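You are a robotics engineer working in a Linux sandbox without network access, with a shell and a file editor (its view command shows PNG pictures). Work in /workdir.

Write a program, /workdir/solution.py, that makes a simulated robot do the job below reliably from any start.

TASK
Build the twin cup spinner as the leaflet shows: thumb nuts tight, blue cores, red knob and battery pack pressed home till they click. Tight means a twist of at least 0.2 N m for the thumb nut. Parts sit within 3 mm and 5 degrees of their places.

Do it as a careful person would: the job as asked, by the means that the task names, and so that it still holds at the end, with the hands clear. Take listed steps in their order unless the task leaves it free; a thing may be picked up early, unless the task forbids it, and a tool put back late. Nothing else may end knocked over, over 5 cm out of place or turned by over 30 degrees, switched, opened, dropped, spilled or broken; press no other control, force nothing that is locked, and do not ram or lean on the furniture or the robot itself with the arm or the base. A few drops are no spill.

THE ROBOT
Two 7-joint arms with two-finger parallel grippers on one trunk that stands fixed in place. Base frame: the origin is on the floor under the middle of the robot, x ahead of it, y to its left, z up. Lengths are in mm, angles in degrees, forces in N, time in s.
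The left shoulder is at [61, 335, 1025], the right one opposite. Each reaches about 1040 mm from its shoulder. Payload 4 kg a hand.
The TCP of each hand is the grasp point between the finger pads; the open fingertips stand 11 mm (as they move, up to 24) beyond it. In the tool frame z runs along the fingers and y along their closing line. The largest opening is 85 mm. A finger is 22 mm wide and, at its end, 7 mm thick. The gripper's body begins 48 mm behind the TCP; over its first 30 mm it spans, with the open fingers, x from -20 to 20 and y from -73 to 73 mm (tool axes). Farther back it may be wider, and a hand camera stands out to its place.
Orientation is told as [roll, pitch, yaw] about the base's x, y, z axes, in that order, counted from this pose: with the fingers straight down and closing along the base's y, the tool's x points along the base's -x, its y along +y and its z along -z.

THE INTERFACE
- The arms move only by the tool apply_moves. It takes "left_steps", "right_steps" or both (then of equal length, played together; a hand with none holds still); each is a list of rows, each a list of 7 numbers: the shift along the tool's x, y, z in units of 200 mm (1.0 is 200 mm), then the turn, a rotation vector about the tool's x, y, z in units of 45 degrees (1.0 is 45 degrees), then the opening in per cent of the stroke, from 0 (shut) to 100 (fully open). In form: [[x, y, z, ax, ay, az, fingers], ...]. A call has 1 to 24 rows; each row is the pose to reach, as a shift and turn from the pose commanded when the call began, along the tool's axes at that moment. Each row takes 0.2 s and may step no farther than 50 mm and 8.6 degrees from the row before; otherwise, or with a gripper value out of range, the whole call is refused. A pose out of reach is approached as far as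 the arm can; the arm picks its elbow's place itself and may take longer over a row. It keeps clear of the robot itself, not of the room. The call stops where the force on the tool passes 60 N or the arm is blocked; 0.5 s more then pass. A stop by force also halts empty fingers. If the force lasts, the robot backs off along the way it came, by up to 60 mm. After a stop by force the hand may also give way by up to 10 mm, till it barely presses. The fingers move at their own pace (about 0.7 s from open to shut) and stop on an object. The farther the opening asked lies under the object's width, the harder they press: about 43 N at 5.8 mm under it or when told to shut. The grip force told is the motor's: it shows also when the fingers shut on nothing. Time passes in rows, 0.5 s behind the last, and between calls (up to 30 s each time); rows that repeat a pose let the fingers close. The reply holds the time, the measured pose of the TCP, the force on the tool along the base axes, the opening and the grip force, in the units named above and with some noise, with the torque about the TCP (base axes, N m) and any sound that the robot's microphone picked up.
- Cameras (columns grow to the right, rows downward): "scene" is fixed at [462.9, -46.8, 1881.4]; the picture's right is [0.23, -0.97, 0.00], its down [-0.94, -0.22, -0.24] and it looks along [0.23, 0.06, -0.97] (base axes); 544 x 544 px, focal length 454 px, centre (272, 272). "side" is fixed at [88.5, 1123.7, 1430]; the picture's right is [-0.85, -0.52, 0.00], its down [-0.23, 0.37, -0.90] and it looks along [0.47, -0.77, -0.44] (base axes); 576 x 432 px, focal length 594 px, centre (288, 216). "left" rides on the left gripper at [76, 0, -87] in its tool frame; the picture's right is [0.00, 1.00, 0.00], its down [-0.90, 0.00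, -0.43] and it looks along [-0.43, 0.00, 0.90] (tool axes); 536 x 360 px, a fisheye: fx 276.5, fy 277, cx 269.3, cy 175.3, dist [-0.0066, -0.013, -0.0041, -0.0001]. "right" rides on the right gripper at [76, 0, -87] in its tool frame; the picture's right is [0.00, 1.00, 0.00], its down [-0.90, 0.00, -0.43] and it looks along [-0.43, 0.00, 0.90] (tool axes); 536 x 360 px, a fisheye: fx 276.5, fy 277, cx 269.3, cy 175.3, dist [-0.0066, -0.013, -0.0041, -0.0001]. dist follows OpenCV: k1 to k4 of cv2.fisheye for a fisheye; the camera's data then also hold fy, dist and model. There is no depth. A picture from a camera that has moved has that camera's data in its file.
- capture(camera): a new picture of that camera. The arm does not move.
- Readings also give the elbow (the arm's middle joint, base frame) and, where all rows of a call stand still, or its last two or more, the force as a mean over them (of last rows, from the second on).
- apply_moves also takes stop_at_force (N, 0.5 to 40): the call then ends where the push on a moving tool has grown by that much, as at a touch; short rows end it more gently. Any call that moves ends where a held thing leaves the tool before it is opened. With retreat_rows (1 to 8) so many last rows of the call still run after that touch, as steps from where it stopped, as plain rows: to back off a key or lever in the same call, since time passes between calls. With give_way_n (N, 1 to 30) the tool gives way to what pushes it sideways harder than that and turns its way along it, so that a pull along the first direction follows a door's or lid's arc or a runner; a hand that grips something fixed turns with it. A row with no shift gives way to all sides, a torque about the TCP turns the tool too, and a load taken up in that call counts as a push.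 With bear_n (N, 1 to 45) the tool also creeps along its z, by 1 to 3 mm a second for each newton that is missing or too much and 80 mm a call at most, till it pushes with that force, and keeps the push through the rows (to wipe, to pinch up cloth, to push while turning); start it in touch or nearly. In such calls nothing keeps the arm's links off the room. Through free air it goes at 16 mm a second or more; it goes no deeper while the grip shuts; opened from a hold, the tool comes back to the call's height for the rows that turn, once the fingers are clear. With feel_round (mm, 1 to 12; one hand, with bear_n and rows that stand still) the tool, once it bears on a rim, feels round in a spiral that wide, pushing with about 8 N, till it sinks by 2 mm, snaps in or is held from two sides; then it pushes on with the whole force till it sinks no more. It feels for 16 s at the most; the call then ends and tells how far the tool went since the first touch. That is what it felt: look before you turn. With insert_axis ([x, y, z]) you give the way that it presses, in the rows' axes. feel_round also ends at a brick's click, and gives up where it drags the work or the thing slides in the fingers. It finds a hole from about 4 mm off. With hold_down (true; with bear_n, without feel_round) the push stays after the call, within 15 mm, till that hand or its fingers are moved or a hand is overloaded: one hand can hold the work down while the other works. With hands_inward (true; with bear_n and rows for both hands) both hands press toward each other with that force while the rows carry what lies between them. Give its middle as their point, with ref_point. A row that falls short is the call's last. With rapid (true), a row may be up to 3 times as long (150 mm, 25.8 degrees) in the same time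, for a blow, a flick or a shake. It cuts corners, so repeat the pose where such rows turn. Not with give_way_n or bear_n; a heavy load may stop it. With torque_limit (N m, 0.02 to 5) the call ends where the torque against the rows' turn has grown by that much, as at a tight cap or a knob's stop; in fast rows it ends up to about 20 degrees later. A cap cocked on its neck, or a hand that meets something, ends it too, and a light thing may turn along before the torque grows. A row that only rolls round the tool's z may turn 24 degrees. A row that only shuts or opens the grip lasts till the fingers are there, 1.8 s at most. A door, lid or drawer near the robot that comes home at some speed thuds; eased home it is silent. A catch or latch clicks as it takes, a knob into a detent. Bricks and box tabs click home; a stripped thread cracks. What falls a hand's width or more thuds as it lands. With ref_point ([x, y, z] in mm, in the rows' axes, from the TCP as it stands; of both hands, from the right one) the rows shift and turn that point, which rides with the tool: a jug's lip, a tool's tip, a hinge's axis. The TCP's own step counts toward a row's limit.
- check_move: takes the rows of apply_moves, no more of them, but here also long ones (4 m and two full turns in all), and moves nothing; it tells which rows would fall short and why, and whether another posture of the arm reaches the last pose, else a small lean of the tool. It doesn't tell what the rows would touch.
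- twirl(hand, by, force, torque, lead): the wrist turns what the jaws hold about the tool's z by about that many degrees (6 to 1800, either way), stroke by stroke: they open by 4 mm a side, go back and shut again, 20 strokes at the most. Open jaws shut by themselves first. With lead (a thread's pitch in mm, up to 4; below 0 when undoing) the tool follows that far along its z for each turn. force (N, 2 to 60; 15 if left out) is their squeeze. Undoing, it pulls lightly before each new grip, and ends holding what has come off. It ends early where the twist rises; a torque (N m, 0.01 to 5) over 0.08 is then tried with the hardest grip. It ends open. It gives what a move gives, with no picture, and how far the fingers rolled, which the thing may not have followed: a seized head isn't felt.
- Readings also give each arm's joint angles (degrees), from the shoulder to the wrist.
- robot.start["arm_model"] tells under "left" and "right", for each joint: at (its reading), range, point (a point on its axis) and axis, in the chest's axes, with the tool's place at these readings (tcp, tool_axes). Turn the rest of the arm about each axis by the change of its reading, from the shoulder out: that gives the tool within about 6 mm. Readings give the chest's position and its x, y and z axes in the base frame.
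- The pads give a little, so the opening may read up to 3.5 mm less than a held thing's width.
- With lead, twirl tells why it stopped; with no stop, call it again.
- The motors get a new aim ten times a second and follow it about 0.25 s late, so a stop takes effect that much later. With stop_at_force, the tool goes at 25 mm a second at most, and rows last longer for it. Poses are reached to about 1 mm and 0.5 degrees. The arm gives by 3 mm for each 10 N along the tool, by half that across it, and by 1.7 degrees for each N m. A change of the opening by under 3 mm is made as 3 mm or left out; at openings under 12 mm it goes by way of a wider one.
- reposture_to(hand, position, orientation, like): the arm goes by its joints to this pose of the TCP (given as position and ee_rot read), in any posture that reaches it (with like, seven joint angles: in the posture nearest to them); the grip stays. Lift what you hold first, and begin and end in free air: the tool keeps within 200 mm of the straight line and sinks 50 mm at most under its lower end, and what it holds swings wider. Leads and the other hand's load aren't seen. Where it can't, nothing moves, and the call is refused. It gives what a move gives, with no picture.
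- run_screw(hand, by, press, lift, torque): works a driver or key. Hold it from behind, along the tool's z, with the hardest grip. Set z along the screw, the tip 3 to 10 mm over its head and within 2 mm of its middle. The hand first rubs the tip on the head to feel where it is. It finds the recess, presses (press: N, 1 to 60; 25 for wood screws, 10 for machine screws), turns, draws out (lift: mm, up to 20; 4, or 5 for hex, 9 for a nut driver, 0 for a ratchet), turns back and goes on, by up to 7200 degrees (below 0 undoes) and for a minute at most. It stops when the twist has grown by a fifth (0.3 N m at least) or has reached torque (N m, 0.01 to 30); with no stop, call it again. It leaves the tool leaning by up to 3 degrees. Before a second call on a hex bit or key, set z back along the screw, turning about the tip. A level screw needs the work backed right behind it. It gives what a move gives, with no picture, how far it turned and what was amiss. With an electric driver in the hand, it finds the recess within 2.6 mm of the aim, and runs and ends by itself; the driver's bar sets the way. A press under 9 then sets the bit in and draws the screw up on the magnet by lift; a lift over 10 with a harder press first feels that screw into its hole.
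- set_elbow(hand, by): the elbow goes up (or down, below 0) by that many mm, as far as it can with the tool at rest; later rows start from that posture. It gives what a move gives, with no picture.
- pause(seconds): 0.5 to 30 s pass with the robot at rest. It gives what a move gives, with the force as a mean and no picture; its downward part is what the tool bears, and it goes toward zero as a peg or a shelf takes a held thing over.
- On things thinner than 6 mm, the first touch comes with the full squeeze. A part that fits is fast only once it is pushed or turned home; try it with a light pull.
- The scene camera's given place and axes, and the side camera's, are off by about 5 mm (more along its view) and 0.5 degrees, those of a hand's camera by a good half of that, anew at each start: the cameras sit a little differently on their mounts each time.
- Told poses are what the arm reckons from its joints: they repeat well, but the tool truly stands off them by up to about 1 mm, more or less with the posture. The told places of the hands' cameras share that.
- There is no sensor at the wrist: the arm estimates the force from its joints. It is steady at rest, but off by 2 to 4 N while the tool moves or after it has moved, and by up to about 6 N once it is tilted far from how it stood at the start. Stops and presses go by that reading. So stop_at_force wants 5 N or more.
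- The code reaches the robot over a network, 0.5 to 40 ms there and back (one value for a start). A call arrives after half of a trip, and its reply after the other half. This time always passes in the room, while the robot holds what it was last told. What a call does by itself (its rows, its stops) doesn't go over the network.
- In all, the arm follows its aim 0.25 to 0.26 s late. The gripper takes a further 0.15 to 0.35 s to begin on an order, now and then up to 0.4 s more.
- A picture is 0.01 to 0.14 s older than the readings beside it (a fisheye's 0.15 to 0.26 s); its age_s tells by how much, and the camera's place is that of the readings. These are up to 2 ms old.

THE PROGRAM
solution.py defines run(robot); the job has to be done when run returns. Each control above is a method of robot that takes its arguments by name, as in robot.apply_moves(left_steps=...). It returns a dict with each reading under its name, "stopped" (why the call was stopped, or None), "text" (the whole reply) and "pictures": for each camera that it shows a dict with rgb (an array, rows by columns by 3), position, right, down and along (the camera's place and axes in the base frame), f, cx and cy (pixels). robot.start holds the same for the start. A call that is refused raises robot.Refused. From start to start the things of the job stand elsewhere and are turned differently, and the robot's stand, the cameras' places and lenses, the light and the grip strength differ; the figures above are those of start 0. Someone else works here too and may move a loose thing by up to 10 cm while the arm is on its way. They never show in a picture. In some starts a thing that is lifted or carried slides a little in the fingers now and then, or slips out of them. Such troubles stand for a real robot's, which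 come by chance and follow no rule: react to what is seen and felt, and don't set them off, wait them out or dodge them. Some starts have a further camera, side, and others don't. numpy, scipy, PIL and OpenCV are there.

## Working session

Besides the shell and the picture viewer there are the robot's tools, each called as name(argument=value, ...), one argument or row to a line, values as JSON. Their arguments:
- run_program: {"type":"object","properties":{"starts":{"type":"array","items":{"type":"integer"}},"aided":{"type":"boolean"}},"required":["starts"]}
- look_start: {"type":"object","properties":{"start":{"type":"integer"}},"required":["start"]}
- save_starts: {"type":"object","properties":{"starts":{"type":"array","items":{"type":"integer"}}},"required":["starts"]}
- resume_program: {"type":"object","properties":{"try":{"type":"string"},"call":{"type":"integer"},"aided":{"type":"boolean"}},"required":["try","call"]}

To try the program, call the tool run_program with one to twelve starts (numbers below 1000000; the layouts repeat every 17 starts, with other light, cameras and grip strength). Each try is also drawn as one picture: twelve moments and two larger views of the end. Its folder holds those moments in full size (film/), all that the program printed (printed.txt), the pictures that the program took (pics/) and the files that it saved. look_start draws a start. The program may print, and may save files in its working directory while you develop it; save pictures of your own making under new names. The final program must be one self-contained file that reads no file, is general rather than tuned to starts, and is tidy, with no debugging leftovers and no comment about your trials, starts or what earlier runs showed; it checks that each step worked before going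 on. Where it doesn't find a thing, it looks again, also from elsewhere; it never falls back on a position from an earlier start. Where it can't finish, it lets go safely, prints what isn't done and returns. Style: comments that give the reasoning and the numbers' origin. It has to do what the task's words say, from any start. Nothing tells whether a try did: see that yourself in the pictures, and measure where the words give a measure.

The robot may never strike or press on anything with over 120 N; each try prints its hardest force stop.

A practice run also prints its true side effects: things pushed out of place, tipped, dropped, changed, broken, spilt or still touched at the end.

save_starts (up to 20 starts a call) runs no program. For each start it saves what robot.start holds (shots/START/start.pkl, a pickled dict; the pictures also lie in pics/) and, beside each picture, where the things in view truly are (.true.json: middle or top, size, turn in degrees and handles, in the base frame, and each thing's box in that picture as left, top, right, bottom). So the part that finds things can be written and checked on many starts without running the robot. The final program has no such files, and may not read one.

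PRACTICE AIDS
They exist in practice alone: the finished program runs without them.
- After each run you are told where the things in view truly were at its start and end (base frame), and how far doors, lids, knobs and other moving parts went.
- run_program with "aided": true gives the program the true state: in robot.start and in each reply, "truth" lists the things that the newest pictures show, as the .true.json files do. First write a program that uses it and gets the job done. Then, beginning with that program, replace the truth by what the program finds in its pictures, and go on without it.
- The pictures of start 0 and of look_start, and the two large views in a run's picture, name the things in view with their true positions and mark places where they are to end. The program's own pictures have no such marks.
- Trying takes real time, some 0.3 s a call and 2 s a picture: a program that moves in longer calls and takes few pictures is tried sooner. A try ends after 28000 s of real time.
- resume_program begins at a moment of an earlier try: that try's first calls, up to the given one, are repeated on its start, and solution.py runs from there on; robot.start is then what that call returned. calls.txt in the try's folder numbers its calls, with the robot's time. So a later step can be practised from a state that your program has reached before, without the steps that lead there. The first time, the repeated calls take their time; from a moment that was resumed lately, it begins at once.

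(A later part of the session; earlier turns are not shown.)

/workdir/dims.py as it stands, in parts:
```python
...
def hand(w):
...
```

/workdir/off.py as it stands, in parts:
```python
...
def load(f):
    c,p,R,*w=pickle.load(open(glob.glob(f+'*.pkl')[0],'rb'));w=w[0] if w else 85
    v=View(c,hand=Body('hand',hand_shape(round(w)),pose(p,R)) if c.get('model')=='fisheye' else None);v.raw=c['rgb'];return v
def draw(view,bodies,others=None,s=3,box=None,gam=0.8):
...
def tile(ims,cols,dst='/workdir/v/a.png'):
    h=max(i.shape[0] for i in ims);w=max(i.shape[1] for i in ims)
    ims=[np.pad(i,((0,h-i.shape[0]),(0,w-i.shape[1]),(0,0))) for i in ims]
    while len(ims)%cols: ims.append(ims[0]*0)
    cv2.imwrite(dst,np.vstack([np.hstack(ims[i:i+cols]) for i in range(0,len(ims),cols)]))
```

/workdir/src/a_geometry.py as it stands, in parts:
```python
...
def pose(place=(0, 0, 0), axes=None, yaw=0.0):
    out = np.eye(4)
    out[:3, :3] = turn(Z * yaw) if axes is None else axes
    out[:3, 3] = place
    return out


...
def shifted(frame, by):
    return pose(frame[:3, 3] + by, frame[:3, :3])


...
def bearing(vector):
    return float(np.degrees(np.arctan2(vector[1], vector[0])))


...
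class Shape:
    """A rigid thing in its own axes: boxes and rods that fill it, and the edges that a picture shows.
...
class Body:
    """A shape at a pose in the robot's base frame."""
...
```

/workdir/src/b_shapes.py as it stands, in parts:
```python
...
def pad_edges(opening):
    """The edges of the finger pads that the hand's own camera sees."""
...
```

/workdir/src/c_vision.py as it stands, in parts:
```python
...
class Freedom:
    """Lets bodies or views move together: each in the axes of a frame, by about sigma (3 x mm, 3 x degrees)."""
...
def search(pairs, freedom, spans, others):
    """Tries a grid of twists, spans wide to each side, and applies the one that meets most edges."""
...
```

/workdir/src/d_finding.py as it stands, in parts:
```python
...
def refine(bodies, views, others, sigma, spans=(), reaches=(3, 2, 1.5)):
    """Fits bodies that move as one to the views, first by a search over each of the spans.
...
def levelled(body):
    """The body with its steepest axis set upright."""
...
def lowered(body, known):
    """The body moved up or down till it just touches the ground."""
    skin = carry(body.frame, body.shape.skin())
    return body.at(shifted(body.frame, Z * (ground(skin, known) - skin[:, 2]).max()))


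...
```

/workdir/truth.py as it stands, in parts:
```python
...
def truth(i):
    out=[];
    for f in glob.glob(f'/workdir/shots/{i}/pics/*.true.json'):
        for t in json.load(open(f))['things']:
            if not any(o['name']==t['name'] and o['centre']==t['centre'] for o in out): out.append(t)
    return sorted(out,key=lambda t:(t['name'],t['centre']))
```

```bash
cd /workdir; cat lib1.py off.py t1.py truth.py; cat solution.py | tail -80
```

```text
import numpy as np, cv2, pickle, time
from scipy.spatial.transform import Rotation as Rot
np.set_printoptions(precision=2,suppress=True,linewidth=200)
R0=np.diag([-1.,1.,-1.])
def rot(v): return Rot.from_rotvec(v,degrees=True).as_matrix()
def rpy(r,p,y): return Rot.from_euler('xyz',[r,p,y],degrees=True).as_matrix()@R0
def tool(roll,tilt=0,az=0):
    # camera at azimuth roll; fingers lean by tilt toward azimuth az
    a=np.radians(az)
    return rot(np.array([np.sin(a),-np.cos(a),0])*tilt)@rot([0,0,roll])@np.diag([1.,-1,-1])
def split(R):
    z=R[:,2];ax=np.cross([0,0,-1],z);s=np.linalg.norm(ax);t=ax/max(s,1e-9)*np.degrees(np.arctan2(s,-z[2]))
    x=rot(-t)@R[:,0];return t,np.degrees(np.arctan2(x[1],x[0]))
class Arm:
    def __init__(s,robot,name):
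        s.r=robot;s.n=name;s.read(robot.start);s.g=100;s.sg=1 if name=='left' else -1;s.S=np.array([61,335*s.sg,1025.])
    def read(s,o):
        s.o=o;s.p=np.array(o[s.n+'_position'],float);s.R=rpy(*o[s.n+'_ee_rot']);s.F=np.array(o[s.n+'_wrist_force']);s.w=o[s.n+'_gripper_width'];s.q=o[s.n+'_joint angles']
    def unwrap(s,p,roll):
        az=np.degrees(np.arctan2(*(p-s.S)[1::-1]));return az+(roll-az+180)%360-180
    def go(s,p=None,R=None,g=None,step=45,ast=7.5,hold=0,**kw):
        p=s.p if p is None else np.array(p,float);R=s.R if R is None else R;g=s.g if g is None else g
        t0,r0=split(s.R);t1,r1=split(R);r0=s.unwrap(s.p,r0);r1=s.unwrap(p,r1)
        n=max(1,int(np.ceil(max(np.linalg.norm(p-s.p)/step,(np.linalg.norm(t1-t0)+abs(r1-r0))/ast))))
        way=[(s.p+(p-s.p)*k/n,rot(t0+(t1-t0)*k/n)@tool(r0+(r1-r0)*k/n)) for k in range(1,n+1)]
        way+=way[-1:]*hold
        while way:
            rows=[[*map(float,s.R.T@(a-s.p)/200),*map(float,Rot.from_matrix(s.R.T@b).as_rotvec(degrees=True)/45),g] for a,b in way[:20]];way=way[20:]
            o=s.r.apply_moves(**{s.n+'_steps':rows},**kw);s.read(o);s.g=g
            if o['stopped']: print('stopped',o['stopped']);break
        return o
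CP=np.array([76.,0,-87]);CA=np.array([-0.43,0,0.903])
def cam_pose(R,target,dist): return np.array(target)-R@CA*dist-R@CP
# offline helpers on top of the real sources
import glob,pickle
for f in sorted(glob.glob('/workdir/src/[a-y]_*.py')): exec(compile(open(f).read(),f,'exec'))
np.set_printoptions(precision=2,suppress=True,linewidth=200)
def load(f):
    c,p,R,*w=pickle.load(open(glob.glob(f+'*.pkl')[0],'rb'));w=w[0] if w else 85
    v=View(c,hand=Body('hand',hand_shape(round(w)),pose(p,R)) if c.get('model')=='fisheye' else None);v.raw=c['rgb'];return v
def draw(view,bodies,others=None,s=3,box=None,gam=0.8):
    im=(255*(np.clip(view.rgb if not hasattr(view,'raw') else view.raw,0,255)[:,:,::-1]/255.)**gam).astype(np.uint8)
    im=cv2.resize(im,None,fx=s,fy=s,interpolation=cv2.INTER_CUBIC)
    for b in bodies:
        if not len(b.shape.edges): continue
        o=Outline(view,b,bodies if others is None else others,2)
        if not len(o.points): continue
        off,w=o.match(1.5)
        for p,f,q in zip(o.pixels,off,w):
            cv2.circle(im,tuple(int(x) for x in (p+.5)*s*4),3,(0,255,0) if abs(f)<.7 and q>.4 else (0,0,255),-1,cv2.LINE_AA,2)
    if box is not None: im=im[max(0,int(box[1]*s)):int(box[3]*s),max(0,int(box[0]*s)):int(box[2]*s)]
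    return im
def tile(ims,cols,dst='/workdir/v/a.png'):
    h=max(i.shape[0] for i in ims);w=max(i.shape[1] for i in ims)
    ims=[np.pad(i,((0,h-i.shape[0]),(0,w-i.shape[1]),(0,0))) for i in ims]
    while len(ims)%cols: ims.append(ims[0]*0)
    cv2.imwrite(dst,np.vstack([np.hstack(ims[i:i+cols]) for i in range(0,len(ims),cols)]))
from off import *
from truth import truth
import sys,time
def survey(k):
    V={h:[load(f'runs/007_start{k}/0{n}') for n in ns] for h,ns in (('l',(1,2,3,4)),('r',(5,6,7,8)))}
    for h,vs in V.items():
        cast=np.median(np.vstack([v.table_hues() for v in vs]),axis=0)-TABLE_TINT
        m=Freedom([2.5,2.5,2.5,.3,.3,.3],vs,[v.frame for v in vs]);pp=[(v,Body('fingers',pad_edges(85.1),v.hand.frame)) for v in vs]
        search(pp,m,[7,7,6,0,0,0],[]);fit(pp,[m],[])
        for v in vs: v.cast=cast
    return V
if __name__=='__main__':
  for k in map(int,sys.argv[1:]):
    V=survey(k);vs=V['l']+V['r'];known=[find_table(vs)];t=time.time()
    work,s=find_base(vs,known);known+=work;print('\ntable',known[0].place[0],'base',work[0].place,bearing(work[0].frame[:3,0]),s)
    M=calibrate([V['l'],V['r']],[work],known)
    T=truth(k)
    for kind,look in LOOKS.items():
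        if kind=='plate': continue
        out=kind
        for n in range(look.count):
            b=find(kind,vs,known)
            if b is None: out+=' none';continue
            s=support(b,facing(vs,b),known);known.append(b);tt=[np.array(x['centre'])-b.centre for x in T if kind in x['name'].split()[-1]]
            e=min(tt,key=length) if tt else None
            if tt and length(e)<3.2 and s>.66 and angle_between(b.frame[:3,2],Z)<1 and (kind not in ('arbor','core') or b.frame[1,0]<0): out+=' ok';continue
            out+=' | %s yaw %.0f tilt %.0f sup %.2f'%(('err %.0f %.0f %.0f'%tuple(e)) if tt and length(e)<15 else b.centre.round(),bearing(b.frame[:3,0]),angle_between(b.frame[:3,2],Z),s)
        print(out,end='\n' if '|' in out else '; ')
    pickle.dump([(b.kind,b.frame) for b in known],open(f'v/found{k}.pkl','wb'));print(time.time()-t)
    tile([draw(vs[i],known,None,1.7) for i in (0,1,4,5)],2)
import json,glob
def truth(i):
    out=[];
    for f in glob.glob(f'/workdir/shots/{i}/pics/*.true.json'):
        for t in json.load(open(f))['things']:
            if not any(o['name']==t['name'] and o['centre']==t['centre'] for o in out): out.append(t)
    return sorted(out,key=lambda t:(t['name'],t['centre']))
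import numpy as np, cv2, pickle, time
from scipy.spatial.transform import Rotation as Rot
np.set_printoptions(precision=2,suppress=True,linewidth=200)
R0=np.diag([-1.,1.,-1.])
def rot(v): return Rot.from_rotvec(v,degrees=True).as_matrix()
def rpy(r,p,y): return Rot.from_euler('xyz',[r,p,y],degrees=True).as_matrix()@R0
def tool(roll,tilt=0,az=0):
    # camera at azimuth roll; fingers lean by tilt toward azimuth az
    a=np.radians(az)
    return rot(np.array([np.sin(a),-np.cos(a),0])*tilt)@rot([0,0,roll])@np.diag([1.,-1,-1])
def split(R):
    z=R[:,2];ax=np.cross([0,0,-1],z);s=np.linalg.norm(ax);t=ax/max(s,1e-9)*np.degrees(np.arctan2(s,-z[2]))
    x=rot(-t)@R[:,0];return t,np.degrees(np.arctan2(x[1],x[0]))
class Arm:
    def __init__(s,robot,name):
        s.r=robot;s.n=name;s.read(robot.start);s.g=100;s.sg=1 if name=='left' else -1;s.S=np.array([61,335*s.sg,1025.])
    def read(s,o):
        s.o=o;s.p=np.array(o[s.n+'_position'],float);s.R=rpy(*o[s.n+'_ee_rot']);s.F=np.array(o[s.n+'_wrist_force']);s.w=o[s.n+'_gripper_width'];s.q=o[s.n+'_joint angles']
    def unwrap(s,p,roll):
        az=np.degrees(np.arctan2(*(p-s.S)[1::-1]));return az+(roll-az+180)%360-180
    def go(s,p=None,R=None,g=None,step=45,ast=7.5,hold=0,**kw):
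        p=s.p if p is None else np.array(p,float);R=s.R if R is None else R;g=s.g if g is None else g
        t0,r0=split(s.R);t1,r1=split(R);r0=s.unwrap(s.p,r0);r1=s.unwrap(p,r1)
        n=max(1,int(np.ceil(max(np.linalg.norm(p-s.p)/step,(np.linalg.norm(t1-t0)+abs(r1-r0))/ast))))
        way=[(s.p+(p-s.p)*k/n,rot(t0+(t1-t0)*k/n)@tool(r0+(r1-r0)*k/n)) for k in range(1,n+1)]
        way+=way[-1:]*hold
        while way:
            rows=[[*map(float,s.R.T@(a-s.p)/200),*map(float,Rot.from_matrix(s.R.T@b).as_rotvec(degrees=True)/45),g] for a,b in way[:20]];way=way[20:]
            o=s.r.apply_moves(**{s.n+'_steps':rows},**kw);s.read(o);s.g=g
            if o['stopped']: print('stopped',o['stopped']);break
        return o
CP=np.array([76.,0,-87]);CA=np.array([-0.43,0,0.903])
def cam_pose(R,target,dist): return np.array(target)-R@CA*dist-R@CP
def run(robot):
    L=Arm(robot,'left');Rr=Arm(robot,'right');n=[0];t0=time.time()
    def snap(A,tag):
        o=robot.capture(camera=A.n);n[0]+=1
        pickle.dump((o['pictures'][A.n],A.p,A.R,A.w),open(f'{n[0]:02d}_{tag}.pkl','wb'))
    for A in (L,Rr):
        o=robot.reposture_to(hand=A.n,position=[520,330*A.sg,940],orientation=[0,0,179.9],like=[0,20,0,90,0,70,0]);A.read(o)
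    for A,y in ((L,380),(Rr,-280)):
        A.go([570,y,930],tool(0,25,0));snap(A,A.n+'_near')
        A.go([720,y,930],tool(0,25,0));snap(A,A.n+'_far')
        A.go([690,40+30*A.sg,930],tool(0,25,0));snap(A,A.n+'_base')
        A.go([640,40+30*A.sg,890],tool(-80*A.sg,15,0));snap(A,A.n+'_base2')
        A.go([520,330*A.sg,940],tool(0))
    o=robot.capture(camera='scene');pickle.dump((o['pictures']['scene'],),open('09_scene.pkl','wb'))
    print(o.get('time'),round(time.time()-t0))
```

View /workdir/start0/pics/000_scene.png

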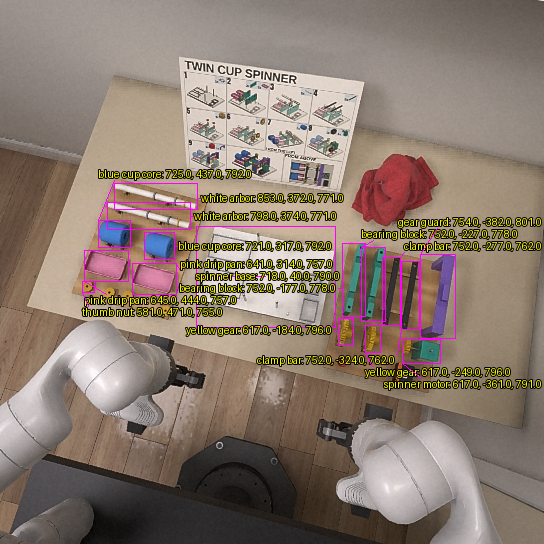

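```bash
cd /workdir; ls runs/005_start0 runs/006_start0 runs/007_start0 ex e6; python3 -c "
from truth import truth
for t in truth(0): print(t)
"; cat sheet.py crop.py dump.py
```

```text
e6:
01_cal.png
02_cal.png
03_cal.png
04_cal.png
05_cal.png
06_cal.png
07_g100.png
08_g70.png
09_g40.png
10_g15.png
11_g0.png
12_base.png
13_base.png
14_base.png
15_cal.png
16_cal.png
17_cal.png
18_cal.png
19_cal.png
20_cal.png
21_g100.png
22_g70.png
23_g40.png
24_g15.png
25_g0.png
26_base.png
27_base.png
28_base.png
29_block.png
30_blockside.png
31_guard.png
32_guardside.png
33_motor.png
34_motorside.png
35_gearside.png
36_arbor.png
37_core.png
38_pan.png
39_nut.png
40_hand.png
41_hand.png

ex:
01_base.png
02_basem.png
03_basem.png
04_basem.png
05_base.png
06_block.png
07_block.png
08_bar.png
09_guard.png
10_guard.png
11_gear.png
12_gear.png
13_gear.png
14_motor.png
15_motor.png
16_motor.png
17_knob.png
18_knob.png
19_bat.png
20_base.png
21_basep.png
22_base.png
23_pan.png
24_nut.png
25_nut.png
26_core.png
27_core.png
28_core.png
29_arbor.png
30_arbor.png
31_arbor.png

runs/005_start0:
01_base.pkl
02_basem.pkl
03_basem.pkl
04_basem.pkl
05_base.pkl
06_block.pkl
07_block.pkl
08_bar.pkl
09_guard.pkl
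10_guard.pkl
11_gear.pkl
12_gear.pkl
13_gear.pkl
14_motor.pkl
15_motor.pkl
16_motor.pkl
17_knob.pkl
18_knob.pkl
19_bat.pkl
20_base.pkl
21_basep.pkl
22_base.pkl
23_pan.pkl
24_nut.pkl
25_nut.pkl
26_core.pkl
27_core.pkl
28_core.pkl
29_arbor.pkl
30_arbor.pkl
31_arbor.pkl
calls.txt
film
film.png
pics
printed.txt
solution.py

runs/006_start0:
01_cal.pkl
02_cal.pkl
03_cal.pkl
04_cal.pkl
05_cal.pkl
06_cal.pkl
07_g100.pkl
08_g70.pkl
09_g40.pkl
10_g15.pkl
11_g0.pkl
12_base.pkl
13_base.pkl
14_base.pkl
15_cal.pkl
16_cal.pkl
17_cal.pkl
18_cal.pkl
19_cal.pkl
20_cal.pkl
21_g100.pkl
22_g70.pkl
23_g40.pkl
24_g15.pkl
25_g0.pkl
26_base.pkl
27_base.pkl
28_base.pkl
29_block.pkl
30_blockside.pkl
31_guard.pkl
32_guardside.pkl
33_motor.pkl
34_motorside.pkl
35_gearside.pkl
36_arbor.pkl
37_core.pkl
38_pan.pkl
39_nut.pkl
40_hand.pkl
41_hand.pkl
calls.txt
film
film.png
pics
printed.txt
solution.py

runs/007_start0:
01_left_near.pkl
02_left_far.pkl
03_left_base.pkl
04_left_base2.pkl
05_right_near.pkl
06_right_far.pkl
07_right_base.pkl
08_right_base2.pkl
09_scene.pkl
calls.txt
film
film.png
pics
printed.txt
solution.py
{'name': 'bearing block', 'centre': [752.0, -227.0, 778.0], 'size': [14.0, 176.0, 61.0], 'yaw': -90.0, 'tilt': 0, 'foot_top_z': [748.0, 808.0], 'box': [314, 172, 374, 206]}
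{'name': 'bearing block', 'centre': [752.0, -177.0, 778.0], 'size': [14.0, 176.0, 61.0], 'yaw': -90.0, 'tilt': 0, 'foot_top_z': [748.0, 808.0], 'box': [305, 178, 366, 214]}
{'name': 'blue cup core', 'centre': [721.0, 317.0, 792.0], 'size': [56.0, 56.0, 60.0], 'yaw': 112.0, 'tilt': 90, 'foot_top_z': [764.0, 820.0], 'box': [216, 260, 253, 296]}
{'name': 'blue cup core', 'centre': [725.0, 437.0, 792.0], 'size': [56.0, 56.0, 60.0], 'yaw': 114.0, 'tilt': 90, 'foot_top_z': [764.0, 820.0], 'box': [173, 287, 215, 327]}
{'name': 'clamp bar', 'centre': [752.0, -324.0, 762.0], 'size': [14.0, 176.0, 8.0], 'yaw': -90.0, 'tilt': 0, 'foot_top_z': [758.0, 766.0], 'box': [330, 175, 381, 189]}
{'name': 'clamp bar', 'centre': [752.0, -277.0, 762.0], 'size': [14.0, 176.0, 8.0], 'yaw': -90.0, 'tilt': 0, 'foot_top_z': [758.0, 766.0]}
{'name': 'gear guard', 'centre': [754.0, -382.0, 801.0], 'size': [26.0, 192.0, 106.0], 'yaw': -90.0, 'tilt': 0, 'foot_top_z': [748.0, 854.0], 'box': [336, 145, 399, 183]}
{'name': 'pink drip pan', 'centre': [641.0, 314.0, 757.0], 'size': [100.0, 56.0, 18.0], 'yaw': -92.0, 'tilt': 0, 'foot_top_z': [748.0, 766.0], 'box': [243, 285, 292, 323]}
{'name': 'pink drip pan', 'centre': [645.0, 444.0, 757.0], 'size': [100.0, 56.0, 18.0], 'yaw': -92.0, 'tilt': 0, 'foot_top_z': [748.0, 766.0], 'box': [198, 317, 254, 361]}
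{'name': 'spinner base', 'centre': [718.0, 40.0, 790.0], 'size': [320.0, 200.0, 101.0], 'yaw': -89.0, 'tilt': 0, 'foot_top_z': [740.0, 840.0], 'box': [232, 193, 370, 286]}
{'name': 'spinner motor', 'centre': [617.0, -361.0, 791.0], 'size': [74.0, 42.0, 86.0], 'yaw': -90.0, 'tilt': 0, 'foot_top_z': [748.0, 834.0], 'box': [398, 162, 421, 194]}
{'name': 'thumb nut', 'centre': [581.0, 471.0, 755.0], 'size': [26.0, 26.0, 14.0], 'yaw': -92.0, 'tilt': 0, 'foot_top_z': [748.0, 762.0], 'box': [239, 351, 255, 366]}
{'name': 'white arbor', 'centre': [798.0, 374.0, 771.0], 'size': [24.0, 24.0, 223.0], 'yaw': -111.0, 'tilt': 90, 'foot_top_z': [759.0, 783.0], 'box': [143, 262, 224, 320]}
{'name': 'white arbor', 'centre': [853.0, 372.0, 771.0], 'size': [24.0, 24.0, 223.0], 'yaw': -111.0, 'tilt': 90, 'foot_top_z': [759.0, 783.0], 'box': [123, 255, 205, 310]}
{'name': 'yellow gear', 'centre': [617.0, -249.0, 796.0], 'size': [62.0, 62.0, 24.0], 'yaw': 92.0, 'tilt': 90, 'foot_top_z': [765.0, 827.0], 'box': [380, 180, 404, 203]}
{'name': 'yellow gear', 'centre': [617.0, -184.0, 796.0], 'size': [62.0, 62.0, 24.0], 'yaw': 92.0, 'tilt': 90, 'foot_top_z': [765.0, 827.0], 'box': [370, 188, 394, 212]}
import sys,cv2,numpy as np
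def sheet(files,dst,cols=2,s=1.5,box=None):
    ims=[]
    for f in files:
        im=cv2.imread(f)
        if box: im=im[box[1]:box[3],box[0]:box[2]]
        im=cv2.resize(im,None,fx=s,fy=s,interpolation=cv2.INTER_CUBIC)
        cv2.putText(im,f.split('/')[-1],(5,18),0,0.6,(0,255,255),2);ims.append(im)
    h=max(i.shape[0] for i in ims);w=max(i.shape[1] for i in ims)
    ims=[np.pad(i,((0,h-i.shape[0]),(0,w-i.shape[1]),(0,0))) for i in ims]
    while len(ims)%cols: ims.append(ims[0]*0)
    cv2.imwrite(dst,np.vstack([np.hstack(ims[i:i+cols]) for i in range(0,len(ims),cols)]))
if __name__=='__main__':
    a=sys.argv;sheet(a[4:],a[1],int(a[2]),float(a[3]))
import sys,cv2
def crop(src,dst,x0,y0,x1,y1,s):
    im=cv2.imread(src)[y0:y1,x0:x1]
    cv2.imwrite(dst,cv2.resize(im,None,fx=s,fy=s,interpolation=cv2.INTER_CUBIC))
if __name__=='__main__':
    a=sys.argv
    crop(a[1],a[2],*map(int,a[3:7]),float(a[7]))
import pickle,glob,cv2,os,sys
os.makedirs(sys.argv[2],exist_ok=True)
for f in sorted(glob.glob(sys.argv[1]+'/*.pkl')):
    c=pickle.load(open(f,'rb'))[0];cv2.imwrite(sys.argv[2]+'/'+os.path.basename(f)[:-3]+'png',c['rgb'][:,:,::-1])
```

```bash
cd /workdir; python3 sheet.py v/a.png 3 1.2 ex/08_bar.png ex/11_gear.png ex/12_gear.png ex/13_gear.png ex/26_core.png ex/27_core.png ex/28_core.png ex/29_arbor.png ex/30_arbor.png ex/31_arbor.png e6/35_gearside.png e6/40_hand.png
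```

```text
(no output)
```

View /workdir/v/a.png

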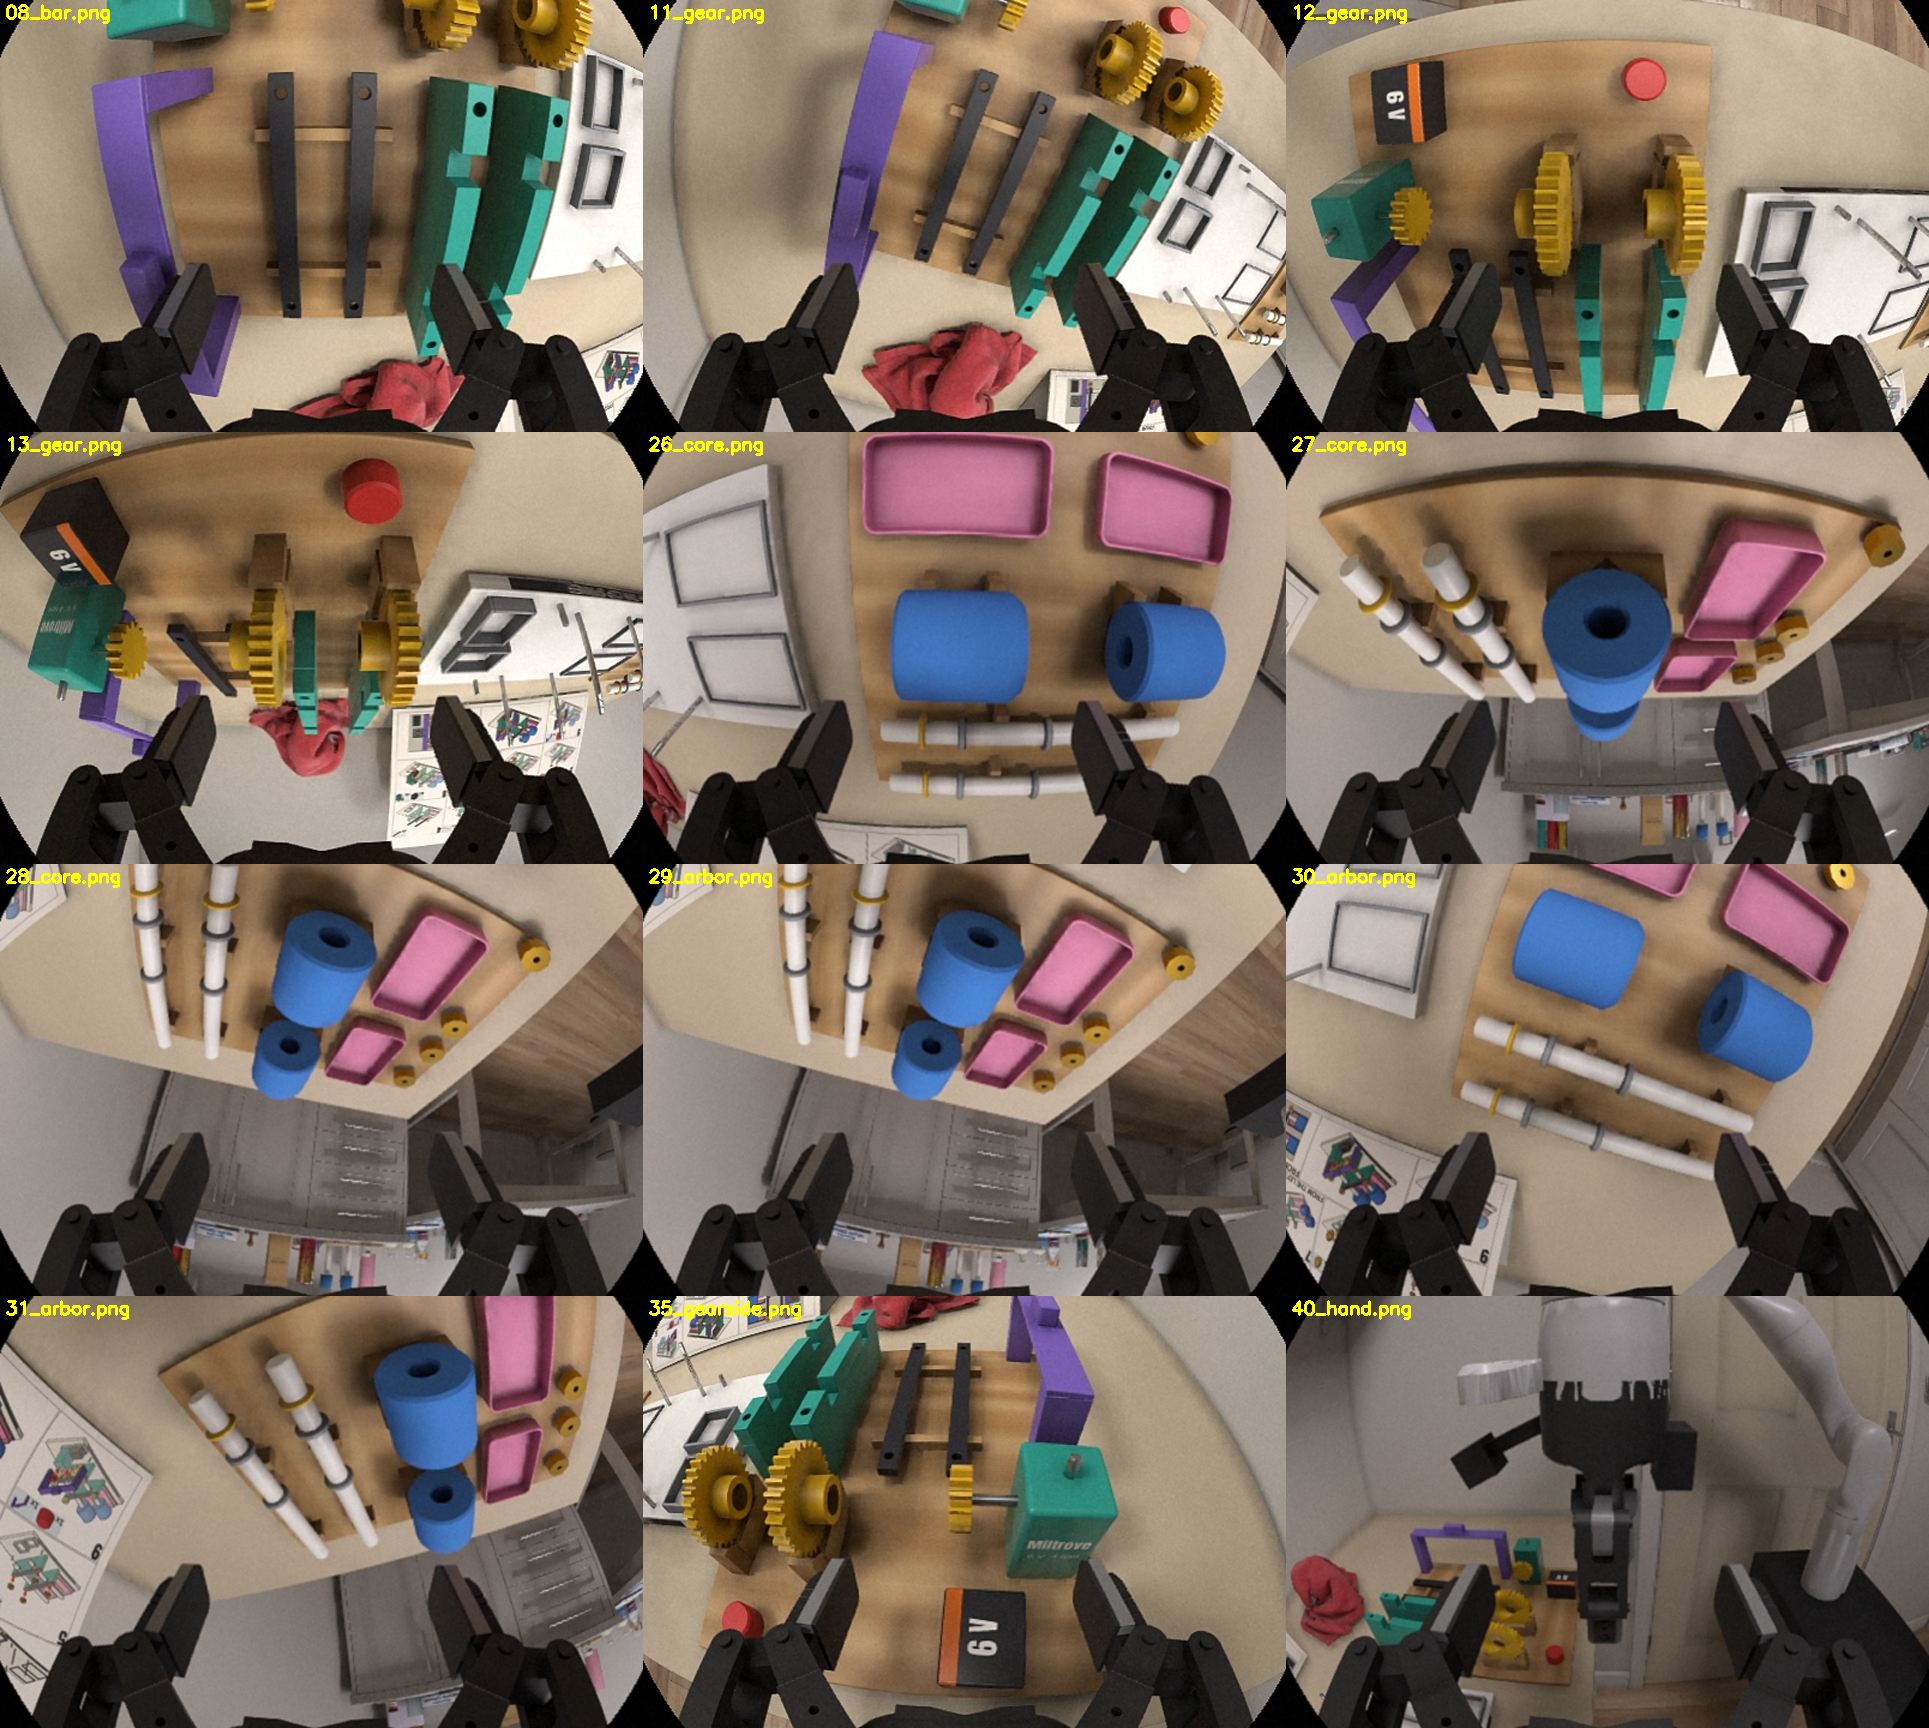

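```bash
cd /workdir; cat > k1.py <<'E'
from off import *
F=pickle.load(open('v/found0.pkl','rb'))
for k,f in F: print(k,f[:3,3],round(bearing(f[:3,0]),1),end='; ')
M=pickle.load(open('m1.pkl','rb'));print(type(M))
def vv(n):
    v=load(n);m=Freedom([2.5,2.5,2.5,.3,.3,.3],[v],[v.frame]);pp=[(v,Body('fingers',pad_edges(85.1),v.hand.frame))]
    search(pp,m,[7,7,6,0,0,0],[]);fit(pp,[m],[]);return v
def cr(kind):
    s=Shape(1.5)
    if kind=='core':
        for x in (-16,-44): s.box([x-3,-34,-43.4],[x+3,34,-17])
    if kind=='gear': s.box([-3,-34,-47.6],[13,34,-17])
    if kind=='arbor':
        for x in (29,-85): s.box([x-3,-14,-23.3],[x+3,14,-1])
    if kind=='bar':
        for y in (-55,55): s.box([-19,y-4,-10],[19,y+4,0])
    return s
ims=[]
for n,kind,box in (('runs/005_start0/26','core',(190,60,536,300)),('runs/005_start0/27','core',(30,60,376,300)),('runs/005_start0/13','gear',(130,60,476,300)),('runs/006_start0/35','gear',(0,60,346,300)),('runs/005_start0/31','arbor',(60,20,406,260)),('runs/005_start0/08','bar',(130,40,476,280))):
    v=vv(n);bs=[]
    for k,f in F:
        if k==kind:
            b=lowered(levelled(Body(k,SHAPES[k],f)),[]);b=b.at(shifted(b.frame,Z*(8+LOOKS[k].cradle)))
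            if b.frame[2,2]<.9: b=b.at(pose(b.place,yaw=bearing(b.frame[:3,0])))
            refine([b],[v],[],[4,4,.3,0,0,2],[[4,4,0,0,0,1]]);bs+=[b,Body('c',cr(k),b.frame)]
    ims.append(draw(v,bs,None,2.8,box,0.6))
tile(ims,2)
E
python3 k1.py; python3 - <<'E'
import pickle
for k in (0,1,5,9):
    s=pickle.load(open(f'/workdir/shots/{k}/start.pkl','rb'));print(s['chest position'], [x for x in s])
print(s['arm_model']['left'])
E
```

```text
table [498.   0. 740.] 0.0; plate [719.3   40.47 756.3 ] -88.9; base [719.3   40.47 756.3 ] -88.9; tray [718.9  377.69 747.84] -1.8; core [721.12 287.33 791.28] -91.6; core [724.82 407.36 791.33] -91.8; pan [643.27 316.57 746.62] -91.9; pan [647.02 443.87 746.96] 88.2; guard [ 754.91 -381.14  747.84] -89.8; block [ 753.21 -176.3   748.16] -90.0; block [ 753.41 -225.89  748.16] 89.9; motor [ 618.1  -376.35  748.18] -90.4; arbor [854.12 372.36 771.  ] -91.8; arbor [799.04 374.16 771.16] -91.8; gear [ 617.88 -236.15  795.56] -89.9; gear [ 617.98 -171.38  796.88] -89.9; bar [ 753.32 -276.07  757.79] 90.0; bar [ 755.23 -324.62  750.01] 90.0; battery [ 554.47 -359.82  763.08] -7.6; knob [ 551.51 -192.92  741.75] -55.1; nut [579.71 412.17 747.89] -49.6; nut [582.37 364.6  747.85] -16.2; nut [569.46 261.49 747.83] 117.2; nut [581.71 472.22 747.84] -4.9; <class 'tuple'>
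[0.1, -0.2, 1024.5] ['stopped', 'text', 'time', 'left_position', 'left_ee_rot', 'left_wrist_force', 'left_wrist_torque', 'left_gripper_width', 'left_grasp_force', 'left_joint angles', 'left_elbow', 'right_position', 'right_ee_rot', 'right_wrist_force', 'right_wrist_torque', 'right_gripper_width', 'right_grasp_force', 'right_joint angles', 'right_elbow', 'chest position', 'chest axes', 'pictures', 'arm_model']
[-0.2, 0.1, 1024.8] ['stopped', 'text', 'time', 'left_position', 'left_ee_rot', 'left_wrist_force', 'left_wrist_torque', 'left_gripper_width', 'left_grasp_force', 'left_joint angles', 'left_elbow', 'right_position', 'right_ee_rot', 'right_wrist_force', 'right_wrist_torque', 'right_gripper_width', 'right_grasp_force', 'right_joint angles', 'right_elbow', 'chest position', 'chest axes', 'pictures', 'arm_model']
[0.1, -0.1, 1025.0] ['stopped', 'text', 'time', 'left_position', 'left_ee_rot', 'left_wrist_force', 'left_wrist_torque', 'left_gripper_width', 'left_grasp_force', 'left_joint angles', 'left_elbow', 'right_position', 'right_ee_rot', 'right_wrist_force', 'right_wrist_torque', 'right_gripper_width', 'right_grasp_force', 'right_joint angles', 'right_elbow', 'chest position', 'chest axes', 'pictures', 'arm_model']
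[-0.2, 0.0, 1024.7] ['stopped', 'text', 'time', 'left_position', 'left_ee_rot', 'left_wrist_force', 'left_wrist_torque', 'left_gripper_width', 'left_grasp_force', 'left_joint angles', 'left_elbow', 'right_position', 'right_ee_rot', 'right_wrist_force', 'right_wrist_torque', 'right_gripper_width', 'right_grasp_force', 'right_joint angles', 'right_elbow', 'chest position', 'chest axes', 'pictures', 'arm_model']
{'at': [-34.95, 24.05, -64.89, 79.71, 21.71, 89.43, 151.98], 'range': [[-175.0, 175.0], [-126.0, 126.0], [-175.0, 175.0], [2.0, 145.0], [-175.0, 175.0], [-117.0, 117.0], [-175.0, 175.0]], 'point': [[60.0, 330.0, -128.4], [56.9, 334.4, 0.0], [123.6, 388.7, 192.1], [191.1, 432.6, 386.6], [372.3, 329.4, 387.5], [465.7, 279.4, 386.7], [466.1, 279.2, 219.3]], 'axis': [[0.0, 0.0, -1.0], [-0.5728, 0.8197, 0.0], [0.3341, 0.2335, 0.9132], [0.4347, 0.8215, -0.369], [0.8826, -0.4701, -0.0071], [0.4702, 0.8826, 0.0009], [0.003, -0.0006, -1.0]], 'slides': [False, False, False, False, False, False, False], 'tcp': [466.5, 279.1, 77.2], 'tool_axes': [[-1.0, 0.0004, -0.003], [0.0004, 1.0, -0.0006], [0.003, -0.0006, -1.0]]}
```

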